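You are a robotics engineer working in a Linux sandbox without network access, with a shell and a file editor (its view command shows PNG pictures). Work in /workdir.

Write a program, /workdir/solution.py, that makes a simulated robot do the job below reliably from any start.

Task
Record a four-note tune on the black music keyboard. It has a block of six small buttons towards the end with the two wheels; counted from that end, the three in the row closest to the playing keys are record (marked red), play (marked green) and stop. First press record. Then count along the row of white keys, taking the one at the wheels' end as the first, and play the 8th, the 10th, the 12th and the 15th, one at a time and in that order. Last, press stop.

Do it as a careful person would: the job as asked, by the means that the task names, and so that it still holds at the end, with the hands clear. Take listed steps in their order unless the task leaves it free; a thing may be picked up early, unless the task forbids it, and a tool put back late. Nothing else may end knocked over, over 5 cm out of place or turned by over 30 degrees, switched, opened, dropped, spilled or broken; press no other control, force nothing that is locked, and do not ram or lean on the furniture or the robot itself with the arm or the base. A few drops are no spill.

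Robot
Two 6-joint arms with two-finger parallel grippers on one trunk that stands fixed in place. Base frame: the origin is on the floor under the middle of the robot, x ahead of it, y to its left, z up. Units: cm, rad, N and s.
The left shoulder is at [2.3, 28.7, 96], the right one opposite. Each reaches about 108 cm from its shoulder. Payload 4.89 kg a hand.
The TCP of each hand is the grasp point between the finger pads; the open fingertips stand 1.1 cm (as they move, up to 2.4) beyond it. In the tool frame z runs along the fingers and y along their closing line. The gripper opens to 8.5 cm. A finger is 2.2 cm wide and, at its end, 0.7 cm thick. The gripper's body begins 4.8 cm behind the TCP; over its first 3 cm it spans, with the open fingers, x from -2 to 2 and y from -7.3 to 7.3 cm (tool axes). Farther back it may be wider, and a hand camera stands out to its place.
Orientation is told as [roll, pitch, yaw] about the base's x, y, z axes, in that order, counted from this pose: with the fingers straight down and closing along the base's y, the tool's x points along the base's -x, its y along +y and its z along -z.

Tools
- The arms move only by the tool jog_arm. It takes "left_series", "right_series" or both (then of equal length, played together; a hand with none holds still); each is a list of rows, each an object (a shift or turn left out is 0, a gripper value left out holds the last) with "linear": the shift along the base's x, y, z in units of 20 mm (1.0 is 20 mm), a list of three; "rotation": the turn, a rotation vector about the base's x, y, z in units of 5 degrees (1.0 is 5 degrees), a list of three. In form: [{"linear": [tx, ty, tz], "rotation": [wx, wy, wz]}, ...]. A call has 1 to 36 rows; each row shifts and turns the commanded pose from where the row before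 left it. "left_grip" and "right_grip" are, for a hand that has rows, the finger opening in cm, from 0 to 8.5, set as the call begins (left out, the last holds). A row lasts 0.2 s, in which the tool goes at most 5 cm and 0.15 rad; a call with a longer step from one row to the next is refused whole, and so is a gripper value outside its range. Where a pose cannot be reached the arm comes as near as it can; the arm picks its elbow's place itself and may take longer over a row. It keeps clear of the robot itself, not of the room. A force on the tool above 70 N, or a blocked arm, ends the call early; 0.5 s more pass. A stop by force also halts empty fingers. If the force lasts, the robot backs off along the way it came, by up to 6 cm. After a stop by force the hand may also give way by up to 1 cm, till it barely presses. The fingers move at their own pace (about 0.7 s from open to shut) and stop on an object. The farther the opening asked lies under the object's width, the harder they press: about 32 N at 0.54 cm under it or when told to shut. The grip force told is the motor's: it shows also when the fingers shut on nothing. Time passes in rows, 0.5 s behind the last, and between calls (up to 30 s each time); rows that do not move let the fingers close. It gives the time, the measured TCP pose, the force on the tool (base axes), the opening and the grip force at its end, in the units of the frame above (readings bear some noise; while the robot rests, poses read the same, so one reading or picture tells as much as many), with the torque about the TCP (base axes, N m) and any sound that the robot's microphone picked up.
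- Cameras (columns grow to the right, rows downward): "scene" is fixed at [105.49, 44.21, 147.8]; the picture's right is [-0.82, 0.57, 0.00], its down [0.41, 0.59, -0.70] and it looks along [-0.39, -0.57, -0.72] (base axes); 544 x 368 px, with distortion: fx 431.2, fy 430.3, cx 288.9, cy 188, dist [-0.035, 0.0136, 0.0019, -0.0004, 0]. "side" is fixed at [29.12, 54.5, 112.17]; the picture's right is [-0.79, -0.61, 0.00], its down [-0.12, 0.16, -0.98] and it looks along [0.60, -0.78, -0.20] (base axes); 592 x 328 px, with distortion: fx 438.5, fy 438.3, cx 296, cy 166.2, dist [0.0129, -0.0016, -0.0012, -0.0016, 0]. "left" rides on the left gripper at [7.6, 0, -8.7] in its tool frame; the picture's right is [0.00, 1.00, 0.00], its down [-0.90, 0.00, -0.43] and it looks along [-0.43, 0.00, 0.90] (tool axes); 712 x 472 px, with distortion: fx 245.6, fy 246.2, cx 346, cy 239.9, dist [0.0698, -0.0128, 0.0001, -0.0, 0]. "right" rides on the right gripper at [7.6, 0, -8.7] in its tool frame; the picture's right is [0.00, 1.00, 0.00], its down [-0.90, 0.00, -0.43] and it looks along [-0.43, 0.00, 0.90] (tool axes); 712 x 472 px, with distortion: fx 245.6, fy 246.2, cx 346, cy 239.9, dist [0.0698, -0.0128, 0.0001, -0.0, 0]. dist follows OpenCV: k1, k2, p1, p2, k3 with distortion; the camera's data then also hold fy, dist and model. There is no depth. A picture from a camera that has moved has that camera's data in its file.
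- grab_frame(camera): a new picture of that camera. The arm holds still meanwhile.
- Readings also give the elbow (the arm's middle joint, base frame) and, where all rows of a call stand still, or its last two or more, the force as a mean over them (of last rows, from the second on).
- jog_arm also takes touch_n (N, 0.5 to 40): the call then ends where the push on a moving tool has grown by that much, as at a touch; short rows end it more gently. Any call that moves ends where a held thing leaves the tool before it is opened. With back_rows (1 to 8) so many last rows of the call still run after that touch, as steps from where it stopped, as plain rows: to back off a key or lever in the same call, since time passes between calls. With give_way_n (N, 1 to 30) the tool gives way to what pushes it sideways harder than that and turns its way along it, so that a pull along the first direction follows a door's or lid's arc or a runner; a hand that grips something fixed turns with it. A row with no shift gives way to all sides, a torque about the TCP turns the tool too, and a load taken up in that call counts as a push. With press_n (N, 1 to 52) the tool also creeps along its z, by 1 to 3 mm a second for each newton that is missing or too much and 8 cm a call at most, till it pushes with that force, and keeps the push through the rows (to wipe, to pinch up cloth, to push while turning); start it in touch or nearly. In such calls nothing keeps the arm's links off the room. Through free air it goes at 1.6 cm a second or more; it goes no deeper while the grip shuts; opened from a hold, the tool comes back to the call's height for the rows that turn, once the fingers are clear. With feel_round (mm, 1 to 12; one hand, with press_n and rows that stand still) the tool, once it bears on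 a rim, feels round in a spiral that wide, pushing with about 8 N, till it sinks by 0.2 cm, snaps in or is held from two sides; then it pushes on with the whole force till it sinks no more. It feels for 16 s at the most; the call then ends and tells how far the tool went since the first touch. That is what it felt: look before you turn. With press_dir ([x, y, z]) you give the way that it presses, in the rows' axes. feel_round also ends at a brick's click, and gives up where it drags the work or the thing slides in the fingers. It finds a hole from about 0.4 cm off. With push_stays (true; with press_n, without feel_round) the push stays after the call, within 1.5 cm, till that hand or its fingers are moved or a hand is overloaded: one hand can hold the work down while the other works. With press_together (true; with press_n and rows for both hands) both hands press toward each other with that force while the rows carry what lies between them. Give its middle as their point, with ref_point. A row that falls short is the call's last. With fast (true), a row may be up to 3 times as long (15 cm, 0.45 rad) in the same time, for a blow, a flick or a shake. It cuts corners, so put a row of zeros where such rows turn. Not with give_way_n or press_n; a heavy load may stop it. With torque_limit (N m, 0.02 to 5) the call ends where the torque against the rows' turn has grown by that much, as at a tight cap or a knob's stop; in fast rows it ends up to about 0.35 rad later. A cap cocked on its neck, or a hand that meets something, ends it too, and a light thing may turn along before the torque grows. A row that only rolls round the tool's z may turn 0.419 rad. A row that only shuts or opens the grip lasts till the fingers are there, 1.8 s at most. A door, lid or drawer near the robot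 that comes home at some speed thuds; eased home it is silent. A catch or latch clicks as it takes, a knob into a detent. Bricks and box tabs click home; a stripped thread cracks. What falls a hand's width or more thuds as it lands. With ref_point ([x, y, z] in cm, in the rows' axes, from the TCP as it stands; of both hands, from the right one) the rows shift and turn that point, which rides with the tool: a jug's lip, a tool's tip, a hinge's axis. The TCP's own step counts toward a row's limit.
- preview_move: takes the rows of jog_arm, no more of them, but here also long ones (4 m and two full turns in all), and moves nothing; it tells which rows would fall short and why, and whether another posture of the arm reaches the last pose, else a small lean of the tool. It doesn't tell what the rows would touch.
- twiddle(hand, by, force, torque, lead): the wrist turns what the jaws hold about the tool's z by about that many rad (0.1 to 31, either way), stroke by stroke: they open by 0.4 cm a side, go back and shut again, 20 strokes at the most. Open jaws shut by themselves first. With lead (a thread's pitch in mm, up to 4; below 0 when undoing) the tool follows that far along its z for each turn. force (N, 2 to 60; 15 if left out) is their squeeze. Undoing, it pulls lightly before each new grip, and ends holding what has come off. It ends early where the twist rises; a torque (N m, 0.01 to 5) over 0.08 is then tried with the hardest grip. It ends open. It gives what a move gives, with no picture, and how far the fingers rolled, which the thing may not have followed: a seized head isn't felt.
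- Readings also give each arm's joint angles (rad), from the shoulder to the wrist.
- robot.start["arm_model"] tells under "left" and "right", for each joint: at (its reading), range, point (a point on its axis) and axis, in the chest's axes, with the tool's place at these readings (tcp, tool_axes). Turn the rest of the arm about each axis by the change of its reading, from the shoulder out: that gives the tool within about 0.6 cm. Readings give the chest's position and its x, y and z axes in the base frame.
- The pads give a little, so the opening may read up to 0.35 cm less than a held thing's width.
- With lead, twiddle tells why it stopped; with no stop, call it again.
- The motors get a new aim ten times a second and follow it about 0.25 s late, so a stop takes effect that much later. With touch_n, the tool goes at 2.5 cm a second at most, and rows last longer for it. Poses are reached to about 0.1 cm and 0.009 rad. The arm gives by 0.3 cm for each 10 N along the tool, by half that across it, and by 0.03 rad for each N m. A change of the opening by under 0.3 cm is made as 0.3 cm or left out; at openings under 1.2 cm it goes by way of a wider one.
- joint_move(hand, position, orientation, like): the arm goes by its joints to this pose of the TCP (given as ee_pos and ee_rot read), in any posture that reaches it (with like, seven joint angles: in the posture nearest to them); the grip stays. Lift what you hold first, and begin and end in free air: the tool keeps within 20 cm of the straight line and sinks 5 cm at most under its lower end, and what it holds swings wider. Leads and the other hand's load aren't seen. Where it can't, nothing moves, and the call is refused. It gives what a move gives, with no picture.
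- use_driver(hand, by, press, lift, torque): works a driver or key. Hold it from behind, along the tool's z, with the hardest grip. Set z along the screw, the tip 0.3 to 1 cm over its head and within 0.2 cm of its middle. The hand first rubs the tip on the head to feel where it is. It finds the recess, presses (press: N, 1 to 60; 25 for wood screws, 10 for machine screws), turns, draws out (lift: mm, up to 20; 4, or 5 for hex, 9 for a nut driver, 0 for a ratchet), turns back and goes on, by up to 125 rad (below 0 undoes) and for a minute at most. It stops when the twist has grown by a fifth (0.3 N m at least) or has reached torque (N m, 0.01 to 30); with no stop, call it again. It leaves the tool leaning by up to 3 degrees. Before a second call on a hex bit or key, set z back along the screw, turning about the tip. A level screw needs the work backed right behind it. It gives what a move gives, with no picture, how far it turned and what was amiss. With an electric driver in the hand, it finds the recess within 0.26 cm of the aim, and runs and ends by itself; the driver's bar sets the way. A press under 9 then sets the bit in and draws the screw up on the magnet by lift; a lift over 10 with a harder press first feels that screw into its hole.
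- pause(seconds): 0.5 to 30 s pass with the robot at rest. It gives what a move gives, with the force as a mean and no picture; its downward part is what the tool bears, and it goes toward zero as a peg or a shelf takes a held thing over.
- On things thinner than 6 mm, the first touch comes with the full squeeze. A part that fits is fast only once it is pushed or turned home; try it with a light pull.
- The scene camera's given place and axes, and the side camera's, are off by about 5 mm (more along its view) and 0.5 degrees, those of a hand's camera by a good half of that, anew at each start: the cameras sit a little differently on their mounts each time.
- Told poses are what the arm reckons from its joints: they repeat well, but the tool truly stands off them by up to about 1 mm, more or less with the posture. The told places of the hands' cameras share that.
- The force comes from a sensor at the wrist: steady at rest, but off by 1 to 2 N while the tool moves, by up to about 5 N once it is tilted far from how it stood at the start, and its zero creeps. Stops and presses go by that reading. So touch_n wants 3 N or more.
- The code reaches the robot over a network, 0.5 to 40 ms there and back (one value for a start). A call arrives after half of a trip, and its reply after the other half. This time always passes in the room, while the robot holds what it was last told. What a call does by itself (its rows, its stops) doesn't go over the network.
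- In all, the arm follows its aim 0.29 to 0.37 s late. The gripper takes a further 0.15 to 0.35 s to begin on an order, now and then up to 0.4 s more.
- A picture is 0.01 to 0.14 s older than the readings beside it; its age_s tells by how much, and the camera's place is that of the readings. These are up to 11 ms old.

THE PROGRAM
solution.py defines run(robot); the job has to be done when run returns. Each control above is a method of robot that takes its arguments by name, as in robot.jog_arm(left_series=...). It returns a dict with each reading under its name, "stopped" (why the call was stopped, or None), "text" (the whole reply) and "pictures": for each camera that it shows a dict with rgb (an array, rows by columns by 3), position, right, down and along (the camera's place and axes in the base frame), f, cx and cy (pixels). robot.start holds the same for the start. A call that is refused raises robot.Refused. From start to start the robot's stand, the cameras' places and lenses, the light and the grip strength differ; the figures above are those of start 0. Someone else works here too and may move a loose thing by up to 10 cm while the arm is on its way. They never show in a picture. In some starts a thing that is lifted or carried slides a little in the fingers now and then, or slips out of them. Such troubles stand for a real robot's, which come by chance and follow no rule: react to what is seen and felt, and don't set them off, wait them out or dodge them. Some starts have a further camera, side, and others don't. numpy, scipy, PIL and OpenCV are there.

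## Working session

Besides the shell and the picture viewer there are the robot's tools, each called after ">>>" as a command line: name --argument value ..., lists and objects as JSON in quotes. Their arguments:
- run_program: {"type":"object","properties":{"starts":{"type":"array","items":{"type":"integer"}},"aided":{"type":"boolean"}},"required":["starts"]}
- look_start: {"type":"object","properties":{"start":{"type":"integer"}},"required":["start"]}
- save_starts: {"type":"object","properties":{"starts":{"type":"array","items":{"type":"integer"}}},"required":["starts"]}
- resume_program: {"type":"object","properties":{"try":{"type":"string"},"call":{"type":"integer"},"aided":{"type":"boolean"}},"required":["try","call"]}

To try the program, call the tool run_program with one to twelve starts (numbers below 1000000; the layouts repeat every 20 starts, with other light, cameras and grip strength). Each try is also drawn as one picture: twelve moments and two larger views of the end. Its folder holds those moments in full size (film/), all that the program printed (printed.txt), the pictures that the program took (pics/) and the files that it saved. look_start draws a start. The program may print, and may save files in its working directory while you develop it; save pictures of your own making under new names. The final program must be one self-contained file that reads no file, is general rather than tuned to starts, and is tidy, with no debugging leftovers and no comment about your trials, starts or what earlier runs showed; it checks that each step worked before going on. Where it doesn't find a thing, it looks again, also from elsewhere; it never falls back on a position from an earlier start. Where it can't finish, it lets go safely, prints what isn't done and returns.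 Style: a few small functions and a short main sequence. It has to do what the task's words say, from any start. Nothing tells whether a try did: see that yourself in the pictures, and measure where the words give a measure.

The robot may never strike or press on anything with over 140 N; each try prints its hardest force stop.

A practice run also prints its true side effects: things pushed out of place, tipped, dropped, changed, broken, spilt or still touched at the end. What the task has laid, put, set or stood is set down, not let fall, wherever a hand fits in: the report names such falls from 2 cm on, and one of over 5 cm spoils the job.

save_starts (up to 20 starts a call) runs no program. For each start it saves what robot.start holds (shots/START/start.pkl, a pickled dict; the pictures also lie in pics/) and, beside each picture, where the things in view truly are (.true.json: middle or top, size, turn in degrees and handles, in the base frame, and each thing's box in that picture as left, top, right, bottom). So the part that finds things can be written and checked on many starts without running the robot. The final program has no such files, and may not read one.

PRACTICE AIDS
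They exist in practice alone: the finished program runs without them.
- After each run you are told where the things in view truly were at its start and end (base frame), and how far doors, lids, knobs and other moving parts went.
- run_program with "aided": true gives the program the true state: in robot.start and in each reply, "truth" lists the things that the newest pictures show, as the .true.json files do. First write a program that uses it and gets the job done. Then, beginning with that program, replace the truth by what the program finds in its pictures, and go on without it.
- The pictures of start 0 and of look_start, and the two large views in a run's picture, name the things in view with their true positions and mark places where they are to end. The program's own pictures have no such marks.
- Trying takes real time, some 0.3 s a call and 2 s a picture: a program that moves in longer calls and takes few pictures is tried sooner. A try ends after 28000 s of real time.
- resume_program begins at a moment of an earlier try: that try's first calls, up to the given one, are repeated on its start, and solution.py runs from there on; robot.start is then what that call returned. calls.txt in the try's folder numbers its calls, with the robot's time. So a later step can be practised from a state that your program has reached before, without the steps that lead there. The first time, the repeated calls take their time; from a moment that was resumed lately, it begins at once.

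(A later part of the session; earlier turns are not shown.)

View /workdir/w/all_scene.png

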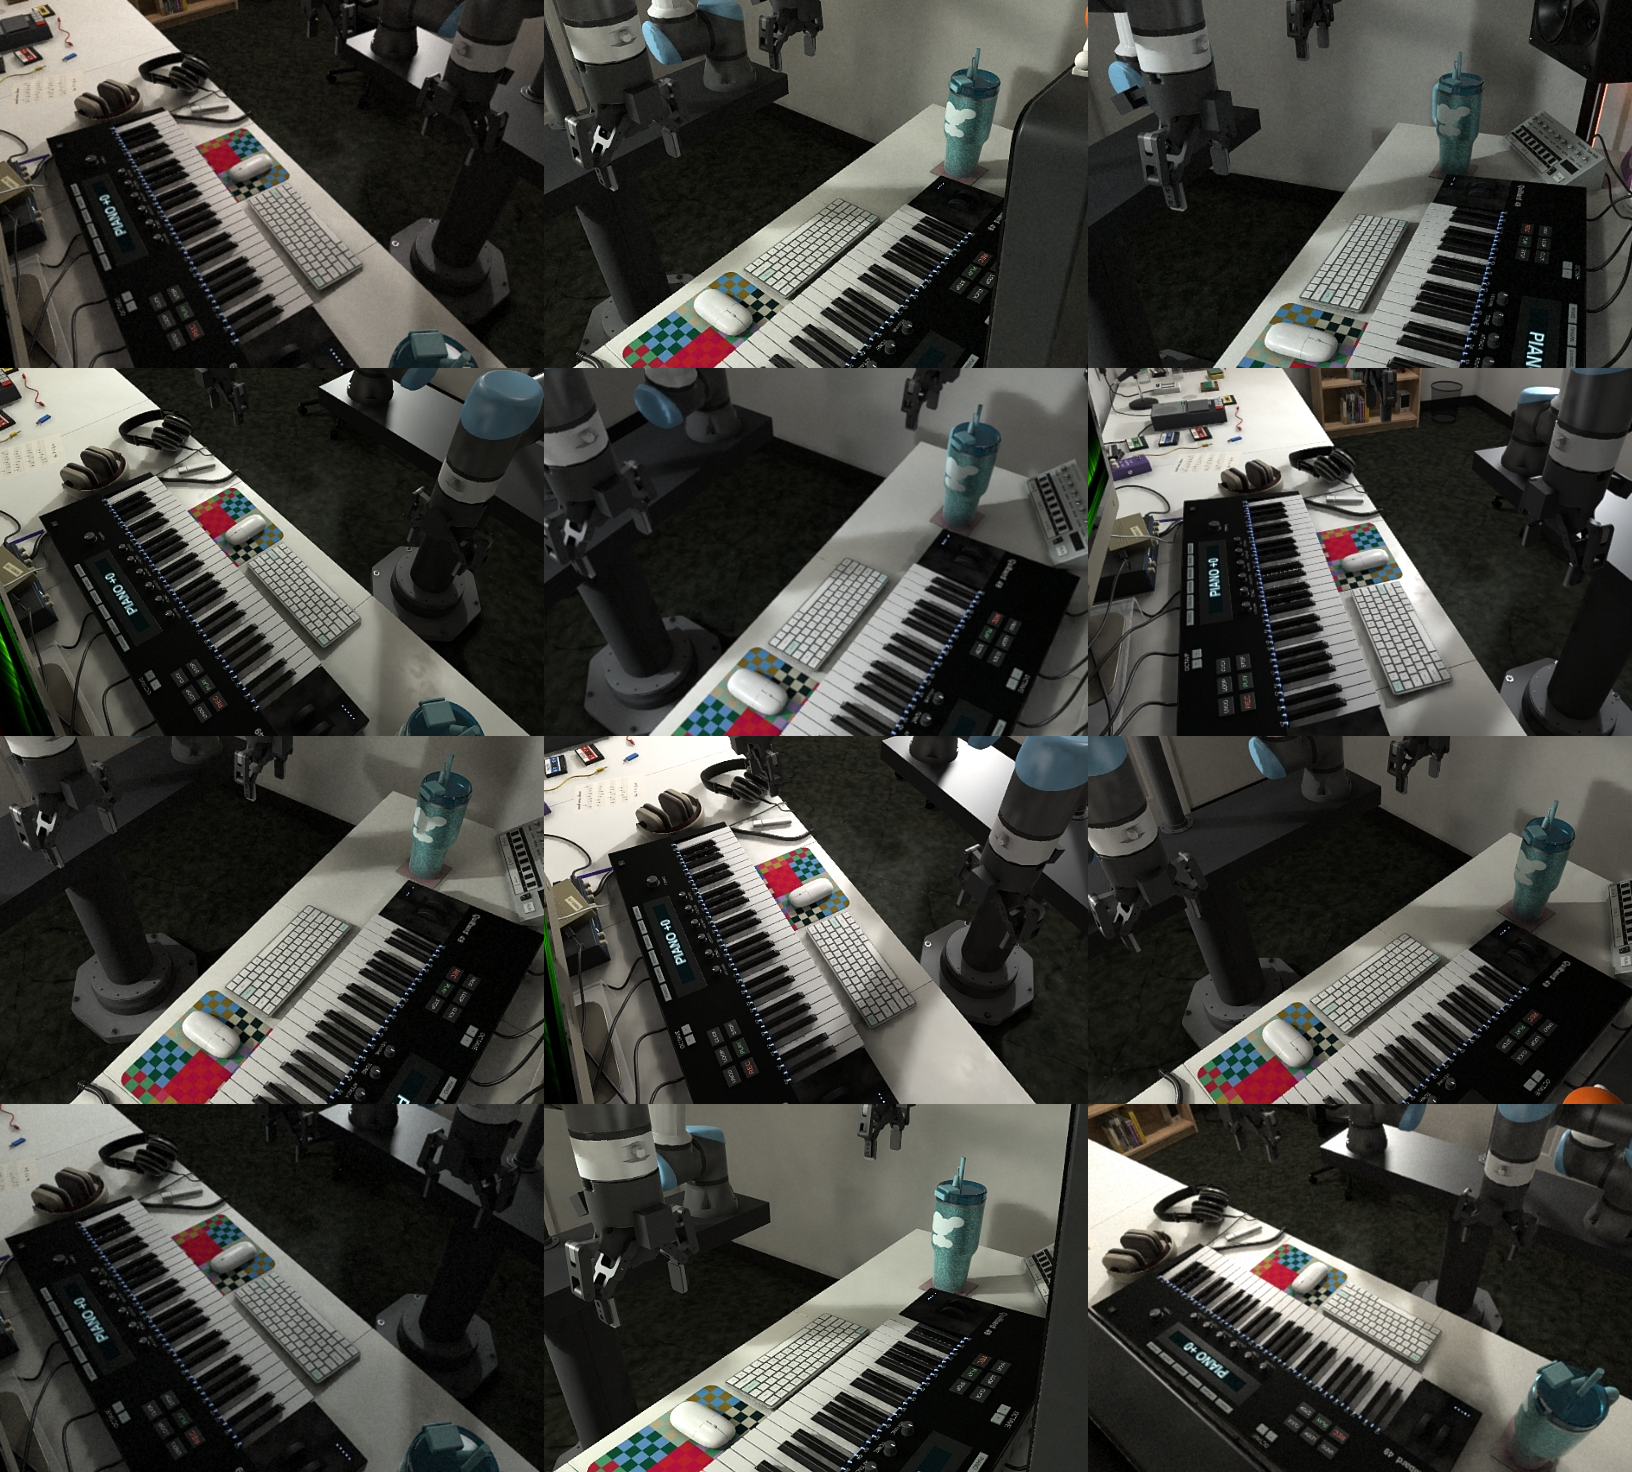

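View /workdir/w/s0.png

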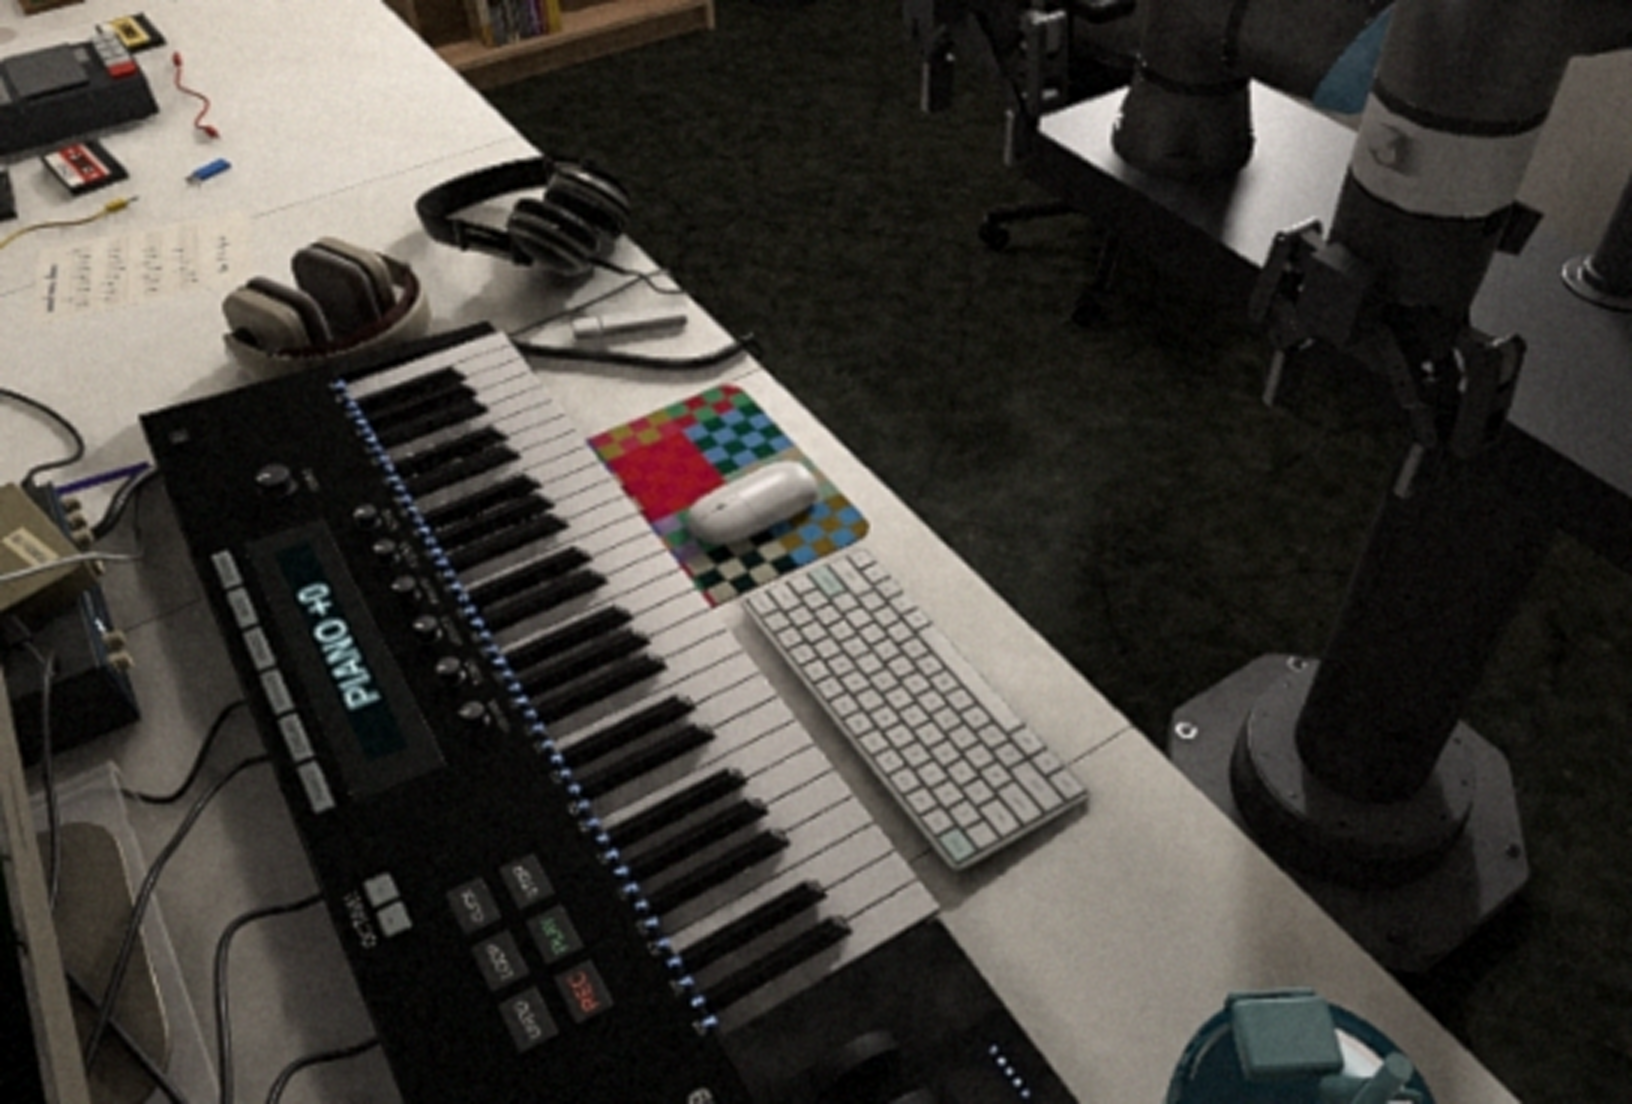

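View /workdir/w/s0side.png

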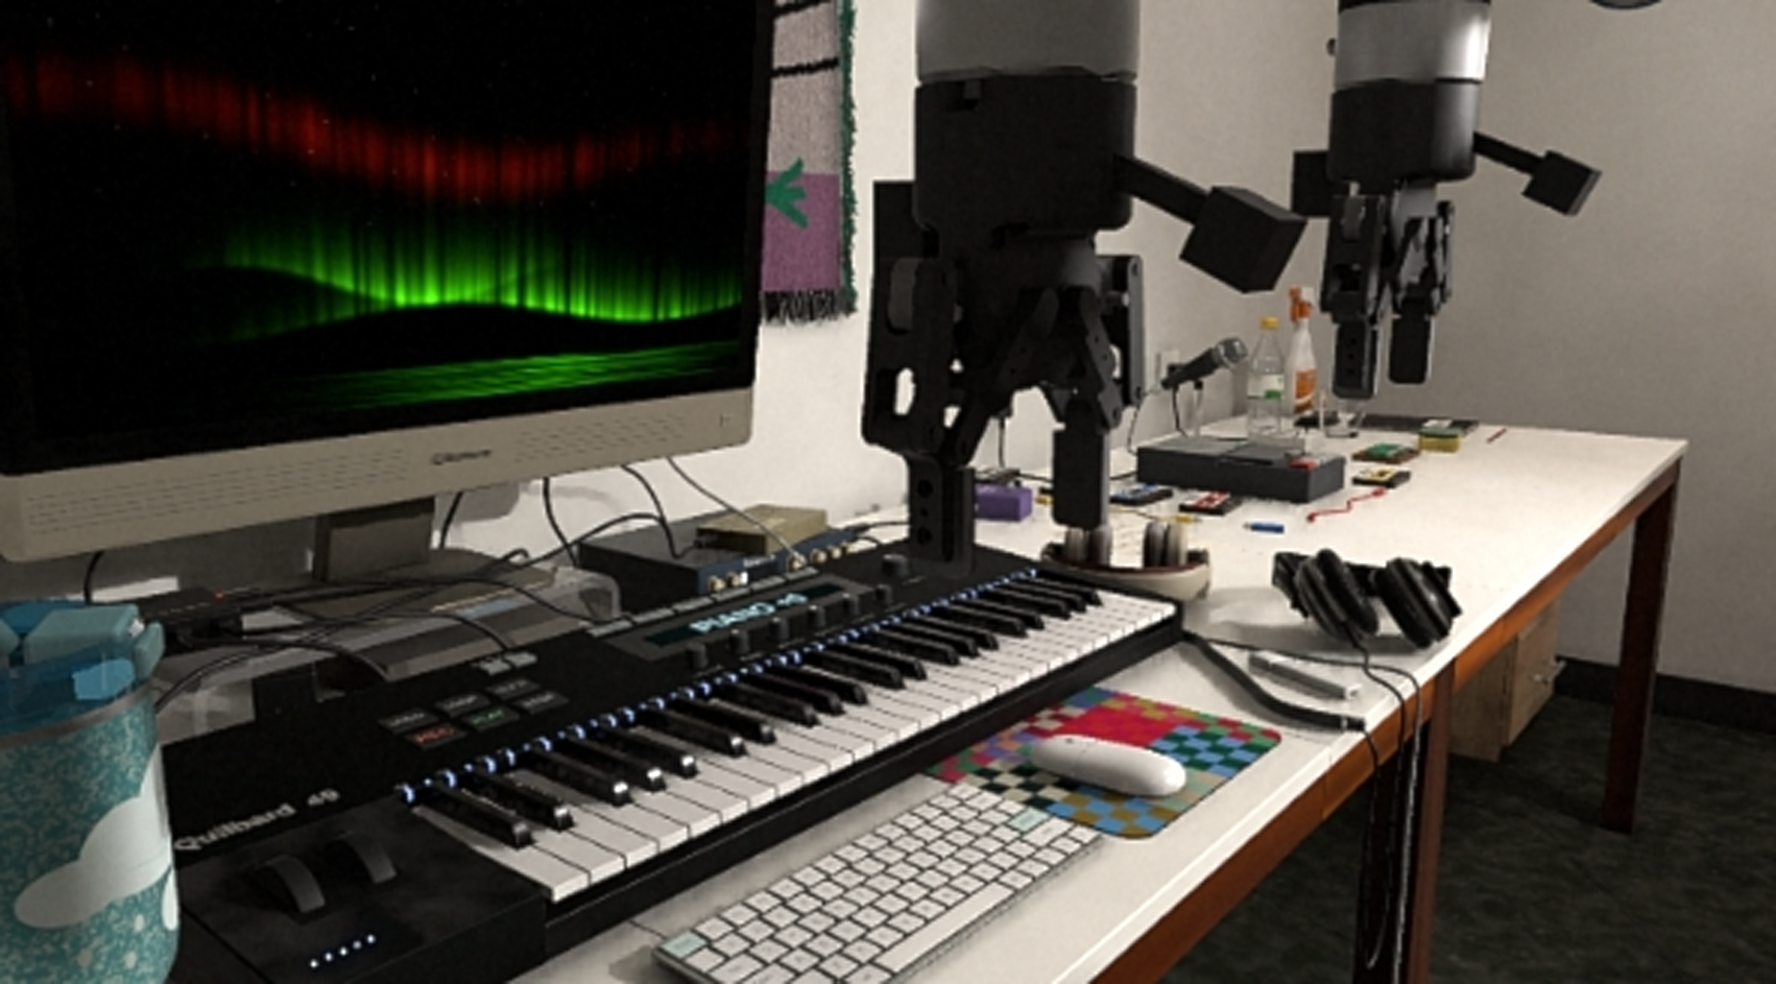

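```bash
cd /workdir; cat > w/kin.py <<'E'
import pickle,numpy as np
from scipy.spatial.transform import Rotation as Rot
from scipy.optimize import least_squares
s=pickle.load(open('shots/0/start.pkl','rb'))
def fk(hand,q):
    m=s['arm_model'][hand]
    p=np.array(m['tcp']);R=np.array(m['tool_axes']).T
    for i in reversed(range(7)):
        a=np.array(m['axis'][i])
        if not a.any(): continue
        r=Rot.from_rotvec(a/np.linalg.norm(a)*(q[i]-m['at'][i])).as_matrix()
        c=np.array(m['point'][i]);p=c+r@(p-c);R=r@R
    return p+[0,0,96],R
R0=np.diag([-1,1,-1.])
def ori(tilt,az,spin):
    return Rot.from_euler('ZYZ',[az,-tilt,spin],degrees=True).as_matrix()@R0
def ik(hand,p,R,q6=0):
    m=s['arm_model'][hand]
    q0=np.array(m['at']);q0[6]=q6
    def f(x):
        q=np.insert(x,2,0);a,b=fk(hand,q)
        return np.r_[a-p,20*Rot.from_matrix(b@R.T).as_rotvec()]
    r=least_squares(f,np.delete(q0,2))
    return np.round(r.x,2),round(np.linalg.norm(r.fun),2)
if __name__=='__main__':
  for name,p in [('rec',[100.7,9.4,81.4]),('stop',[100.5,1.4,81.4]),('C3',[82.9,-2,78.6]),('C4',[82.5,-18.5,78.6])]:
    for hand in ['left','right']:
      for tilt in [0,20,30,40,45,50,60]:
        for az in ([0,-20] if hand=='left' else [0]):
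          R=ori(tilt,az,180)
          print(name,hand,tilt,az,*ik(hand,np.array(p)-2.0*R[:,2],R,-2.8))
E
python3 w/kin.py
```

```text
rec left 0 0 [ 0.19  1.46  0.    1.66  1.54 -2.95] 5.22
rec left 0 -20 [ 0.19  1.46  0.    1.66  1.54 -3.3 ] 5.22
rec left 20 0 [ 0.22  1.44  0.1   1.88  1.64 -2.94] 0.0
rec left 20 -20 [ 0.18  1.37  0.25  1.96  1.51 -3.3 ] 0.0
rec left 30 0 [ 0.23  1.25  0.59  2.35  1.68 -2.94] 0.0
rec left 30 -20 [ 0.17  1.22  0.65  2.39  1.48 -3.29] 0.0
rec left 40 0 [ 0.24  1.21  0.78  2.67  1.72 -2.96] 0.0
rec left 40 -20 [ 0.17  1.18  0.85  2.71  1.45 -3.28] 0.0
rec left 45 0 [ 0.24  1.21  0.84  2.82  1.74 -2.97] 0.0
rec left 45 -20 [ 0.16  1.18  0.91  2.86  1.44 -3.27] 0.0
rec left 50 0 [ 0.25  1.22  0.88  2.96  1.76 -2.98] 0.0
rec left 50 -20 [ 0.16  1.19  0.95  3.    1.43 -3.26] 0.0
rec left 60 0 [ 0.25  1.27  0.91  3.21  1.79 -3.01] 0.0
rec left 60 -20 [ 0.15  1.24  0.99  3.27  1.4  -3.24] 0.0
rec right 0 0 [ 0.35  1.5   0.    1.86  1.51 -2.78] 10.34
rec right 20 0 [ 0.39  1.53  0.    2.04  1.65 -2.79] 5.81
rec right 30 0 [ 0.41  1.56  0.    2.16  1.73 -2.8 ] 3.82
rec right 40 0 [ 0.43  1.59  0.    2.3   1.81 -2.82] 2.18
rec right 45 0 [ 0.44  1.61  0.    2.38  1.85 -2.83] 1.55
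rec right 50 0 [ 0.45  1.64  0.    2.47  1.89 -2.85] 1.09
rec right 60 0 [ 0.46  1.69  0.    2.69  1.95 -2.9 ] 0.8
stop left 0 0 [ 0.26  1.48  0.    1.73  1.53 -2.88] 6.99
stop left 0 -20 [ 0.26  1.48  0.    1.73  1.53 -3.23] 6.99
stop left 20 0 [ 0.3   1.5   0.    1.91  1.66 -2.87] 1.98
stop left 20 -20 [ 0.26  1.5   0.    1.9   1.53 -3.22] 1.47
stop left 30 0 [ 0.31  1.43  0.21  2.14  1.73 -2.87] 0.0
stop left 30 -20 [ 0.26  1.35  0.39  2.26  1.53 -3.22] 0.0
stop left 40 0 [ 0.33  1.32  0.54  2.53  1.78 -2.89] 0.0
stop left 40 -20 [ 0.26  1.27  0.66  2.62  1.51 -3.21] 0.0
stop left 45 0 [ 0.33  1.31  0.62  2.69  1.81 -2.9 ] 0.0
stop left 45 -20 [ 0.26  1.26  0.73  2.78  1.51 -3.21] 0.0
stop left 50 0 [ 0.34  1.32  0.66  2.83  1.83 -2.92] 0.0
stop left 50 -20 [ 0.26  1.27  0.79  2.92  1.5  -3.2 ] 0.0
stop left 60 0 [ 0.35  1.37  0.7   3.08  1.87 -2.96] 0.0
stop left 60 -20 [ 0.25  1.31  0.83  3.19  1.49 -3.19] 0.0
stop right 0 0 [ 0.28  1.48  0.    1.76  1.53 -2.85] 7.76
stop right 20 0 [ 0.32  1.51  0.    1.94  1.66 -2.85] 2.86
stop right 30 0 [ 0.34  1.54  0.    2.05  1.73 -2.85] 0.64
stop right 40 0 [ 0.36  1.39  0.4   2.45  1.8  -2.86] 0.0
stop right 45 0 [ 0.37  1.37  0.49  2.62  1.83 -2.88] 0.0
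stop right 50 0 [ 0.37  1.37  0.55  2.76  1.85 -2.9 ] 0.0
stop right 60 0 [ 0.38  1.42  0.59  3.02  1.9  -2.94] 0.0
C3 left 0 0 [ 0.37  1.17  0.6   1.77  1.57 -2.77] 0.0
C3 left 0 -20 [ 0.37  1.17  0.6   1.77  1.57 -3.12] 0.0
C3 left 20 0 [ 0.41  1.01  1.06  2.39  1.71 -2.76] 0.0
C3 left 20 -20 [ 0.37  0.98  1.11  2.45  1.58 -3.12] 0.0
C3 left 30 0 [ 0.43  0.99  1.2   2.67  1.78 -2.76] 0.0
C3 left 30 -20 [ 0.37  0.96  1.27  2.75  1.58 -3.12] 0.0
C3 left 40 0 [ 0.45  1.01  1.29  2.94  1.85 -2.79] 0.0
C3 left 40 -20 [ 0.37  0.98  1.37  3.05  1.59 -3.12] 0.0
C3 left 45 0 [ 0.46  1.03  1.32  3.08  1.89 -2.8 ] 0.0
C3 left 45 -20 [ 0.37  1.    1.41  3.19  1.59 -3.12] 0.0
C3 left 50 0 [ 0.47  1.06  1.33  3.21  1.93 -2.83] 0.0
C3 left 50 -20 [ 0.37  1.02  1.43  3.33  1.59 -3.13] 0.0
C3 left 60 0 [ 0.49  1.14  1.33  3.46  1.99 -2.88] 0.0
C3 left 60 -20 [ 0.37  1.1   1.44  3.59  1.59 -3.13] 0.0
C3 right 0 0 [ 0.32  1.1   0.74  1.84  1.57 -2.82] 0.0
C3 right 20 0 [ 0.36  0.96  1.16  2.45  1.69 -2.8 ] 0.0
C3 right 30 0 [ 0.38  0.95  1.29  2.73  1.76 -2.81] 0.0
C3 right 40 0 [ 0.4   0.97  1.38  3.01  1.82 -2.83] 0.0
C3 right 45 0 [ 0.41  0.99  1.41  3.14  1.86 -2.84] 0.0
C3 right 50 0 [ 0.42  1.02  1.42  3.27  1.89 -2.86] 0.0
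C3 right 60 0 [ 0.44  1.1   1.42  3.53  1.94 -2.91] 0.0
C4 left 0 0 [ 0.52  1.48  0.    1.61  1.55 -2.62] 3.35
C4 left 0 -20 [ 0.52  1.48  0.    1.61  1.55 -2.97] 3.36
C4 left 20 0 [ 0.58  1.33  0.38  2.01  1.76 -2.59] 0.0
C4 left 20 -20 [ 0.55  1.26  0.54  2.15  1.64 -2.95] 0.0
C4 left 30 0 [ 0.61  1.25  0.64  2.33  1.86 -2.6 ] 0.0
C4 left 30 -20 [ 0.56  1.19  0.79  2.49  1.68 -2.96] 0.0
C4 left 40 0 [ 0.63  1.24  0.77  2.61  1.96 -2.63] 0.0
C4 left 40 -20 [ 0.57  1.17  0.93  2.79  1.71 -2.97] 0.0
C4 left 45 0 [ 0.65  1.25  0.81  2.74  2.01 -2.65] 0.0
C4 left 45 -20 [ 0.57  1.18  0.98  2.94  1.73 -2.98] 0.0
C4 left 50 0 [ 0.66  1.27  0.83  2.86  2.06 -2.68] 0.0
C4 left 50 -20 [ 0.58  1.2   1.01  3.07  1.75 -2.99] 0.0
C4 left 60 0 [ 0.68  1.34  0.82  3.1   2.14 -2.76] 0.0
C4 left 60 -20 [ 0.59  1.26  1.03  3.32  1.78 -3.02] 0.0
C4 right 0 0 [ 0.13  0.91  1.11  2.02  1.57 -3.01] 0.0
C4 right 20 0 [ 0.15  0.81  1.46  2.62  1.62 -3.  ] 0.0
C4 right 30 0 [ 0.16  0.82  1.58  2.91  1.65 -3.01] 0.0
C4 right 40 0 [ 0.16  0.85  1.66  3.2   1.68 -3.01] 0.0
C4 right 45 0 [ 0.17  0.88  1.69  3.35  1.69 -3.02] 0.0
C4 right 50 0 [ 0.17  0.92  1.71  3.49  1.7  -3.03] 0.0
C4 right 60 0 [ 0.18  1.01  1.71  3.75  1.73 -3.05] 0.0
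```

```bash
cd /workdir; cat > solution.py <<'E'
import numpy as np, pickle
from scipy.spatial.transform import Rotation as Rot
R0=np.diag([-1,1,-1.])
def ori(tilt,az,spin):
    return Rot.from_euler('ZYZ',[az,-tilt,spin],degrees=True).as_matrix()@R0
class Arm:
    def __init__(s,robot,hand):
        s.r=robot;s.h=hand;s.last=robot.start
    @property
    def p(s): return np.array(s.last[s.h+'_ee_pos'])
    @property
    def R(s): return Rot.from_euler('xyz',s.last[s.h+'_ee_rot']).as_matrix()@R0
    def jog(s,rows,**k):
        s.last=s.r.jog_arm(**{s.h+'_series':rows},**k);return s.last
    def go(s,p,R=None,rv=None,step=3,**k):
        d=np.array(p)-s.p
        w=rv if rv is not None else np.zeros(3) if R is None else Rot.from_matrix(R@s.R.T).as_rotvec()
        n=int(max(1,np.ceil(np.linalg.norm(d)/step),np.ceil(np.linalg.norm(w)/0.14)))
        return s.jog([dict(linear=list(d/n/2),rotation=list(np.degrees(w)/n/5))]*n,**k)
def run(robot):
    T={t['name']:t for t in robot.start['truth']}
    a=Arm(robot,'left');log=[]
    def snap(tag):
        r=robot.grab_frame(camera='left');log.append((tag,r));print(tag,r['text'])
    r=a.go([60,15,108],left_grip=0);print(r['text'],list(r),list(r['pictures']))
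    snap('closed')
    a.go([60,15,108],rv=np.array([0,0,np.radians(175)]));print(a.last['text'])
    a.go([70,10,108],ori(40,0,180));snap('survey0')
    rec=np.array(T['keyboard record button']['handles'][0])
    c3=np.array(T['C3 piano key']['handles'][0])
    R=ori(40,0,180)
    a.go(c3+[0,0,20],R);snap('survey1')
    a.go(c3+[5,0,10],R);snap('survey2')
    a.go(rec+[0,0,3]-2.4*R[:,2],R);snap('rec')
    robot.grab_frame(camera='scene');robot.grab_frame(camera='side')
    a.go(rec+[0,0,1]-2.4*R[:,2],R)
    r=a.jog([dict(linear=[0,0,-0.05])]*25,touch_n=4);print(r['text'])
    snap('rec down');robot.grab_frame(camera='scene');robot.grab_frame(camera='side')
    r=a.go(a.p+[0,0,4]);print(r['text'])
    a.go(c3+[0,0,6]-2.4*R[:,2],R);snap('c3 6')
    a.go(c3+[0,0,1]-2.4*R[:,2],R);snap('c3 1')
    for i in range(12):
        r=a.jog([dict(linear=[0,0,-0.1])],touch_n=4);print(r['left_ee_pos'],r['left_wrist_force'],r['stopped'],[l for l in r['text'].split('\n') if 'sound' in l])
        if r['stopped'] or r['left_wrist_force'][2]>5:break
    snap('c3 down');robot.grab_frame(camera='scene');robot.grab_frame(camera='side')
    r=a.go(a.p+[0,0,8]);print(r['text'])
    snap('end')
    pickle.dump(log,open('log.pkl','wb'))
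E
```

```text
(no output)
```

>>> run_program --starts '[0]' --aided true

```text
start 0: the program ran to its end; ended at 31 s after 40 calls; force stops 0; side effects: none; picture: runs/002_start0/film.png
truly, at the start (base frame, cm): keyboard record button middle [100.7, 9.4, 81.2], slid to -0.0 (shut 0.0, open 0.2); C3 piano key middle [87.0, -1.9, 79.2], turned to -0.0 degrees (shut 0.0, open 3.0); E3 piano key middle [86.9, -7.1, 79.2], turned to -0.0 degrees (shut 0.0, open 3.0); G3 piano key middle [86.6, -11.5, 79.2], turned to -0.0 degrees (shut 0.0, open 3.0); C4 piano key middle [86.5, -18.4, 79.2], turned to -0.0 degrees (shut 0.0, open 3.0); keyboard stop button middle [100.5, 1.4, 81.2], slid to -0.0 (shut 0.0, open 0.2); control key middle [67.4, 11.4, 75.6], slid to -0.0 (shut 0.0, open 0.1); fn key middle [67.3, 9.3, 75.6], slid to -0.0 (shut 0.0, open 0.1); alt key middle [67.3, 7.2, 75.6], slid to -0.0 (shut 0.0, open 0.1); shift key middle [69.1, 10.4, 75.7], slid to -0.0 (shut 0.0, open 0.1); letter z key middle [69.1, 7.4, 75.7], slid to -0.0 (shut 0.0, open 0.1); caps key middle [70.9, 10.8, 75.8], slid to -0.0 (shut 0.0, open 0.1); letter x key middle [69.0, 5.5, 75.7], slid to -0.0 (shut 0.0, open 0.1); letter a key middle [70.9, 8.3, 75.8], slid to -0.0 (shut 0.0, open 0.1); letter s key middle [70.8, 6.4, 75.8], slid to -0.0 (shut 0.0, open 0.1); letter c key middle [69.0, 3.6, 75.7], slid to -0.0 (shut 0.0, open 0.1)
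truly, at the end (base frame, cm): keyboard record button middle [100.7, 9.4, 81.2], slid to -0.0 (shut 0.0, open 0.2); C3 piano key middle [87.0, -1.9, 79.2], turned to -0.0 degrees (shut 0.0, open 3.0); E3 piano key middle [86.9, -7.1, 79.2], turned to -0.0 degrees (shut 0.0, open 3.0); G3 piano key middle [86.6, -11.5, 79.2], turned to -0.0 degrees (shut 0.0, open 3.0); C4 piano key middle [86.5, -18.4, 79.2], turned to -0.0 degrees (shut 0.0, open 3.0); keyboard stop button middle [100.5, 1.4, 81.2], slid to -0.0 (shut 0.0, open 0.2); travel mug lid middle [81.9, 38.4, 100.5], turned -90.0 degrees; right arrow key middle [66.7, -13.7, 75.6], slid to -0.0 (shut 0.0, open 0.1); computer mouse middle [70.4, -23.8, 76.3], turned -89.0 degrees; down arrow key middle [66.8, -11.8, 75.6], slid to -0.0 (shut 0.0, open 0.1); up arrow key middle [66.8, -9.9, 75.6], slid to -0.0 (shut 0.0, open 0.1); second shift key middle [68.6, -12.6, 75.7], slid to -0.0 (shut 0.0, open 0.1); caps key middle [70.9, 10.8, 75.8], slid to -0.0 (shut 0.0, open 0.1); shift key middle [69.1, 10.4, 75.7], slid to -0.0 (shut 0.0, open 0.1); control key middle [67.4, 11.4, 75.6], slid to -0.0 (shut 0.0, open 0.1); tab key middle [72.7, 11.0, 75.9], slid to -0.0 (shut 0.0, open 0.1)
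truly, parts that move: keyboard record button slides from 0 (shut) to 2 (open) mm: -0 at the start, -0 to -0 on the way, -0 at the end; C3 piano key turns from 0 (shut) to 3 (open) degrees: -0 at the start, -0 to -0 on the way, -0 at the end; E3 piano key turns from 0 (shut) to 3 (open) degrees: -0 at the start, -0 to -0 on the way, -0 at the end; G3 piano key turns from 0 (shut) to 3 (open) degrees: -0 at the start, -0 to -0 on the way, -0 at the end; C4 piano key turns from 0 (shut) to 3 (open) degrees: -0 at the start, -0 to -0 on the way, -0 at the end; keyboard stop button slides from 0 (shut) to 2 (open) mm: -0 at the start, -0 to -0 on the way, -0 at the end; control key slides from 0 (shut) to 1 (open) mm: -0 at the start, -0 to -0 on the way, -0 at the end; fn key slides from 0 (shut) to 1 (open) mm: -0 at the start, -0 to -0 on the way, -0 at the end
e: [0.4, 0.2, -0.4]
right_wrist_torque: [-0.02, 0.05, -0.01]
right_opening: 8.51
right_grasp_force: 0.2
right_joint angles: [0.175, 0.028, 0.0, 1.777, 1.806, 1.571, 0.175]
right_elbow: [7.11, -41.09, 138.51]
left joints allow a turn about the tool's z of: [6.109, 0.0]
chest position: [-0.02, 0.02, 95.98]
chest axes: [[1.0, 0.0, 0.0], [0.0, 1.0, 0.0], [0.0, 0.0, 1.0]]
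rec down taken
clock: 17.8
left_ee_pos: [66.94, 14.05, 105.8]
left_ee_rot: [-0.002, 0.145, 2.835]
left_wrist_force: [0.1, 0.0, 0.9]
left_wrist_torque: [0.01, 0.02, 0.0]
left_opening: 0.0
left_grasp_force: 25.9
left_joint angles: [0.225, 0.332, 0.0, 1.442, 1.916, 1.56, 3.06]
left_elbow: [19.27, 38.2, 136.19]
right_ee_pos: [52.24, -20.23, 105.15]
right_ee_rot: [0.0, 0.0, 0.0]
right_wrist_force: [0.4, 0.3, 0.1]
right_wrist_torque: [-0.04, 0.06, 0.0]
right_opening: 8.51
right_grasp_force: 0.0
right_joint angles: [0.175, 0.028, 0.0, 1.777, 1.806, 1.571, 0.175]
right_elbow: [7.11, -41.09, 138.51]
left joints allow a turn about the tool's z of: [6.109, 0.0]
chest position: [-0.02, 0.02, 95.98]
chest axes: [[1.0, 0.0, 0.0], [0.0, 1.0, 0.0], [0.0, 0.0, 1.0]]
c3 6 taken
c3 1 taken
[67.94, 13.38, 104.32] [-0.1, 0.2, 1.4] None []
[67.95, 13.36, 104.12] [0.0, 0.2, 1.4] None []
[67.95, 13.34, 103.94] [-0.1, 0.3, 1.7] None []
[67.95, 13.35, 103.73] [0.7, 0.3, 1.2] None []
[67.94, 13.37, 103.52] [-0.2, 0.1, 1.3] None []
[67.95, 13.37, 103.3] [0.1, 0.4, 0.9] None []
[67.95, 13.37, 103.14] [-0.2, 0.6, 1.6] None []
[67.94, 13.35, 102.92] [-0.4, -0.2, 1.8] None []
[67.95, 13.37, 102.73] [-0.2, 0.2, 1.4] None []
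[67.92, 13.35, 102.52] [-0.2, 0.0, 1.5] None []
[67.93, 13.37, 102.33] [-0.8, 0.0, 1.2] None []
[67.93, 13.35, 102.14] [-0.6, -0.1, 1.2] None []
c3 down taken
clock: 31.3
left_ee_pos: [67.91, 13.36, 110.11]
left_ee_rot: [0.0, 0.182, 2.826]
left_wrist_force: [0.1, 0.5, 1.2]
left_wrist_torque: [-0.06, 0.06, -0.03]
left_opening: 0.0
left_grasp_force: 25.7
left_joint angles: [0.229, 0.326, 0.0, 1.349, 1.857, 1.555, 3.056]
left_elbow: [19.1, 38.19, 136.3]
right_ee_pos: [52.24, -20.23, 105.15]
right_ee_rot: [0.0, 0.0, 0.0]
right_wrist_force: [0.5, 0.2, -0.5]
right_wrist_torque: [-0.02, 0.08, -0.01]
right_opening: 8.51
right_grasp_force: 0.1
right_joint angles: [0.175, 0.028, 0.0, 1.777, 1.806, 1.571, 0.175]
right_elbow: [7.11, -41.09, 138.51]
left joints allow a turn about the tool's z of: [6.109, 0.0]
chest position: [-0.02, 0.02, 95.98]
chest axes: [[1.0, 0.0, 0.0], [0.0, 1.0, 0.0], [0.0, 0.0, 1.0]]
end taken
```

```bash
cd /workdir; sed -i 's/np.radians(175)/np.radians(-175)/' solution.py; sed -i "s/print(tag,r\['text'\])/print(tag,r['left_ee_pos'],r['left_ee_rot'],r['left_joint angles'])/" solution.py; head -c 2500 runs/002_start0/printed.txt; ls runs/002_start0 runs/002_start0/pics | head -40; cat runs/002_start0/calls.txt | head
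```

```text
clock: 1.3
left_ee_pos: [60.01, 15.0, 108.07]
left_ee_rot: [0.0, 0.0, 0.0]
left_wrist_force: [-0.8, 0.3, 0.3]
left_wrist_torque: [-0.04, -0.11, 0.0]
left_opening: 0.0
left_grasp_force: 26.1
left_joint angles: [0.239, 0.237, 0.0, 1.463, 1.7, 1.571, 0.239]
left_elbow: [15.61, 38.89, 137.31]
right_ee_pos: [52.24, -20.24, 105.15]
right_ee_rot: [0.0, 0.0, 0.0]
right_wrist_force: [0.1, 0.2, 0.0]
right_wrist_torque: [-0.03, 0.0, 0.0]
right_opening: 8.51
right_grasp_force: 0.2
right_joint angles: [0.175, 0.028, 0.0, 1.777, 1.806, 1.571, 0.175]
right_elbow: [7.11, -41.09, 138.51]
left joints allow a turn about the tool's z of: [3.142, -2.793]
chest position: [-0.02, 0.02, 95.98]
chest axes: [[1.0, 0.0, 0.0], [0.0, 1.0, 0.0], [0.0, 0.0, 1.0]] ['stopped', 'text', 'clock', 'left_ee_pos', 'left_ee_rot', 'left_wrist_force', 'left_wrist_torque', 'left_opening', 'left_grasp_force', 'left_joint angles', 'left_elbow', 'right_ee_pos', 'right_ee_rot', 'right_wrist_force', 'right_wrist_torque', 'right_opening', 'right_grasp_force', 'right_joint angles', 'right_elbow', "left joints allow a turn about the tool's z of", 'chest position', 'chest axes', 'truth', 'pictures'] []
closed taken
clock: 6.2
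left_ee_pos: [60.08, 15.12, 108.02]
left_ee_rot: [0.003, -0.001, 2.824]
left_wrist_force: [-0.4, -0.4, -0.1]
left_wrist_torque: [0.05, -0.05, 0.0]
left_opening: 0.0
left_grasp_force: 26.1
left_joint angles: [0.237, 0.239, 0.0, 1.463, 1.698, 1.567, 3.06]
left_elbow: [15.59, 39.0, 137.3]
left hand out of reach, approached as far as the arm can: row 21 (row 21: joint 6 at its end (1 is at the shoulder); short by 0.1 cm and 0.087 rad)
right_ee_pos: [52.24, -20.24, 105.15]
right_ee_rot: [0.0, 0.0, 0.0]
right_wrist_force: [0.2, 0.0, 0.1]
right_wrist_torque: [0.0, 0.03, 0.01]
right_opening: 8.51
right_grasp_force: 0.1
right_joint angles: [0.175, 0.028, 0.0, 1.777, 1.806, 1.571, 0.175]
right_elbow: [7.11, -41.09, 138.51]
left joints allow a turn about the tool's z of: [6.109, 0.0]
chest position: [-0.02, 0.02, 95.98]
chest axes: [[1.0, 0.0, 0.0], [0.0, 1.0, 0.0], [0.0, 0.0, 1.0]]
survey0 taken
survey1 taken
survey2 taken
rec taken
clock: 16.7
left_ee_pos: [66.93, 14.07, 101.82]
left_ee_rot: [-0.002, 0.143, 2.834]
left_wrist_force: [0.0, 0.2, 0.2]
left_wrist_torque: [-0.03, 0.01, 0.0]
left_opening: 0.0
left_grasp_force: 25.7
left_joint angles: [0.225, 0.356, 0.0, 1.511, 2.009, 1.56, 3.06]
left_elbow: [20.32, 38.02, 135.79]
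right_ee_pos: [52.24, -20.23, 105.15]
right_ee_rot: [0.0, 0.0, 0.0]
righruns/002_start0:
calls.txt
film
film.png
log.pkl
pics
printed.txt
solution.py

runs/002_start0/pics:
000_left.json
000_left.png
000_right.json
000_right.png
000_scene.json
000_scene.png
000_side.json
000_side.png
002_left.json
002_left.png
006_left.json
006_left.png
008_left.json
008_left.png
010_left.json
010_left.png
012_left.json
012_left.png
013_scene.json
013_scene.png
014_side.json
014_side.png
018_left.json
018_left.png
019_scene.json
019_scene.png
020_side.json
020_side.png
023_left.json
023_left.png
1 1.3 s jog_arm
2 1.3 s grab_frame
3 6.2 s jog_arm
4 7.1 s jog_arm
5 7.1 s grab_frame
6 8.0 s jog_arm
7 8.0 s grab_frame
8 8.8 s jog_arm
9 8.8 s grab_frame
10 9.9 s jog_arm
```

>>> run_program --starts '[0]' --aided true

```text
start 0: the program crashed; ended at 1 s after 2 calls; force stops 0; side effects: none; picture: runs/003_start0/film.png
truly, at the start (base frame, cm): keyboard record button middle [100.7, 9.4, 81.2], slid to -0.0 (shut 0.0, open 0.2); C3 piano key middle [87.0, -1.9, 79.2], turned to -0.0 degrees (shut 0.0, open 3.0); E3 piano key middle [86.9, -7.1, 79.2], turned to -0.0 degrees (shut 0.0, open 3.0); G3 piano key middle [86.6, -11.5, 79.2], turned to -0.0 degrees (shut 0.0, open 3.0); C4 piano key middle [86.5, -18.4, 79.2], turned to -0.0 degrees (shut 0.0, open 3.0); keyboard stop button middle [100.5, 1.4, 81.2], slid to -0.0 (shut 0.0, open 0.2); control key middle [67.4, 11.4, 75.6], slid to -0.0 (shut 0.0, open 0.1); fn key middle [67.3, 9.3, 75.6], slid to -0.0 (shut 0.0, open 0.1); alt key middle [67.3, 7.2, 75.6], slid to -0.0 (shut 0.0, open 0.1); shift key middle [69.1, 10.4, 75.7], slid to -0.0 (shut 0.0, open 0.1); letter z key middle [69.1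, 7.4, 75.7], slid to -0.0 (shut 0.0, open 0.1); caps key middle [70.9, 10.8, 75.8], slid to -0.0 (shut 0.0, open 0.1); letter x key middle [69.0, 5.5, 75.7], slid to -0.0 (shut 0.0, open 0.1); letter a key middle [70.9, 8.3, 75.8], slid to -0.0 (shut 0.0, open 0.1); letter s key middle [70.8, 6.4, 75.8], slid to -0.0 (shut 0.0, open 0.1); letter c key middle [69.0, 3.6, 75.7], slid to -0.0 (shut 0.0, open 0.1)
truly, at the end (base frame, cm): keyboard record button middle [100.7, 9.4, 81.2], slid to -0.0 (shut 0.0, open 0.2); C3 piano key middle [87.0, -1.9, 79.2], turned to -0.0 degrees (shut 0.0, open 3.0); E3 piano key middle [86.9, -7.1, 79.2], turned to -0.0 degrees (shut 0.0, open 3.0); G3 piano key middle [86.6, -11.5, 79.2], turned to -0.0 degrees (shut 0.0, open 3.0); C4 piano key middle [86.5, -18.4, 79.2], turned to -0.0 degrees (shut 0.0, open 3.0); keyboard stop button middle [100.5, 1.4, 81.2], slid to -0.0 (shut 0.0, open 0.2); control key middle [67.4, 11.4, 75.6], slid to -0.0 (shut 0.0, open 0.1); right arrow key middle [66.7, -13.7, 75.6], slid to -0.0 (shut 0.0, open 0.1); travel mug lid middle [81.9, 38.4, 100.5], turned -90.0 degrees; fn key middle [67.3, 9.3, 75.6], slid to -0.0 (shut 0.0, open 0.1); computer mouse middle [70.4, -23.8, 76.3], turned -89.0 degrees; shift key middle [69.1, 10.4, 75.7], slid to -0.0 (shut 0.0, open 0.1); down arrow key middle [66.8, -11.8, 75.6], slid to -0.0 (shut 0.0, open 0.1); alt key middle [67.3, 7.2, 75.6], slid to -0.0 (shut 0.0, open 0.1); caps key middle [70.9, 10.8, 75.8], slid to -0.0 (shut 0.0, open 0.1); letter z key middle [69.1, 7.4, 75.7], slid to -0.0 (shut 0.0, open 0.1)
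truly, parts that move: keyboard record button slides from 0 (shut) to 2 (open) mm: -0 at the start, -0 to -0 on the way, -0 at the end; C3 piano key turns from 0 (shut) to 3 (open) degrees: -0 at the start, -0 to -0 on the way, -0 at the end; E3 piano key turns from 0 (shut) to 3 (open) degrees: -0 at the start, -0 to -0 on the way, -0 at the end; G3 piano key turns from 0 (shut) to 3 (open) degrees: -0 at the start, -0 to -0 on the way, -0 at the end; C4 piano key turns from 0 (shut) to 3 (open) degrees: -0 at the start, -0 to -0 on the way, -0 at the end; keyboard stop button slides from 0 (shut) to 2 (open) mm: -0 at the start, -0 to -0 on the way, -0 at the end; control key slides from 0 (shut) to 1 (open) mm: -0 at the start, -0 to -0 on the way, -0 at the end; fn key slides from 0 (shut) to 1 (open) mm: -0 at the start, -0 to -0 on the way, -0 at the end
clock: 1.3
left_ee_pos: [60.0, 15.03, 108.08]
left_ee_rot: [0.0, 0.0, 0.0]
left_wrist_force: [-1.2, 0.5, 0.0]
left_wrist_torque: [-0.06, -0.17, 0.0]
left_opening: 0.0
left_grasp_force: 26.1
left_joint angles: [0.239, 0.237, 0.0, 1.463, 1.698, 1.571, 0.239]
left_elbow: [15.51, 38.99, 137.31]
right_ee_pos: [52.24, -20.24, 105.15]
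right_ee_rot: [0.0, 0.0, 0.0]
right_wrist_force: [-0.2, 0.0, -0.2]
right_wrist_torque: [0.0, -0.02, 0.0]
right_opening: 8.51
right_grasp_force: 0.2
right_joint angles: [0.175, 0.028, 0.0, 1.777, 1.806, 1.571, 0.175]
right_elbow: [7.11, -41.09, 138.51]
left joints allow a turn about the tool's z of: [3.142, -2.793]
chest position: [-0.02, 0.02, 95.98]
chest axes: [[1.0, 0.0, 0.0], [0.0, 1.0, 0.0], [0.0, 0.0, 1.0]] ['stopped', 'text', 'clock', 'left_ee_pos', 'left_ee_rot', 'left_wrist_force', 'left_wrist_torque', 'left_opening', 'left_grasp_force', 'left_joint angles', 'left_elbow', 'right_ee_pos', 'right_ee_rot', 'right_wrist_force', 'right_wrist_torque', 'right_opening', 'right_grasp_force', 'right_joint angles', 'right_elbow', "left joints allow a turn about the tool's z of", 'chest position', 'chest axes', 'truth', 'pictures'] []
Traceback (most recent call last):
  File "solution.py", line 26, in run
    snap('closed')
    ~~~~^^^^^^^^^^
  File "solution.py", line 24, in snap
    r=robot.grab_frame(camera='left');log.append((tag,r));print(tag,r['left_ee_pos'],r['left_ee_rot'],r['left_joint angles'])
                                                                    ~^^^^^^^^^^^^^^^
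KeyError: 'left_ee_pos'
```

```bash
cd /workdir; python3 - <<'E'
s=open('solution.py').read()
s=s.replace("r=robot.grab_frame(camera='left');log.append((tag,r));","g=robot.grab_frame(camera='left');r=a.last;log.append((tag,g,r));")
s=s.replace("print(r['text'],list(r),list(r['pictures']))","").replace("print(r['text'])","print([l for l in r['text'].split('\\n') if not l.startswith(('right','chest'))],r['stopped'])").replace("print(a.last['text'])","")
open('solution.py','w').write(s)
E
```

```text
(no output)
```

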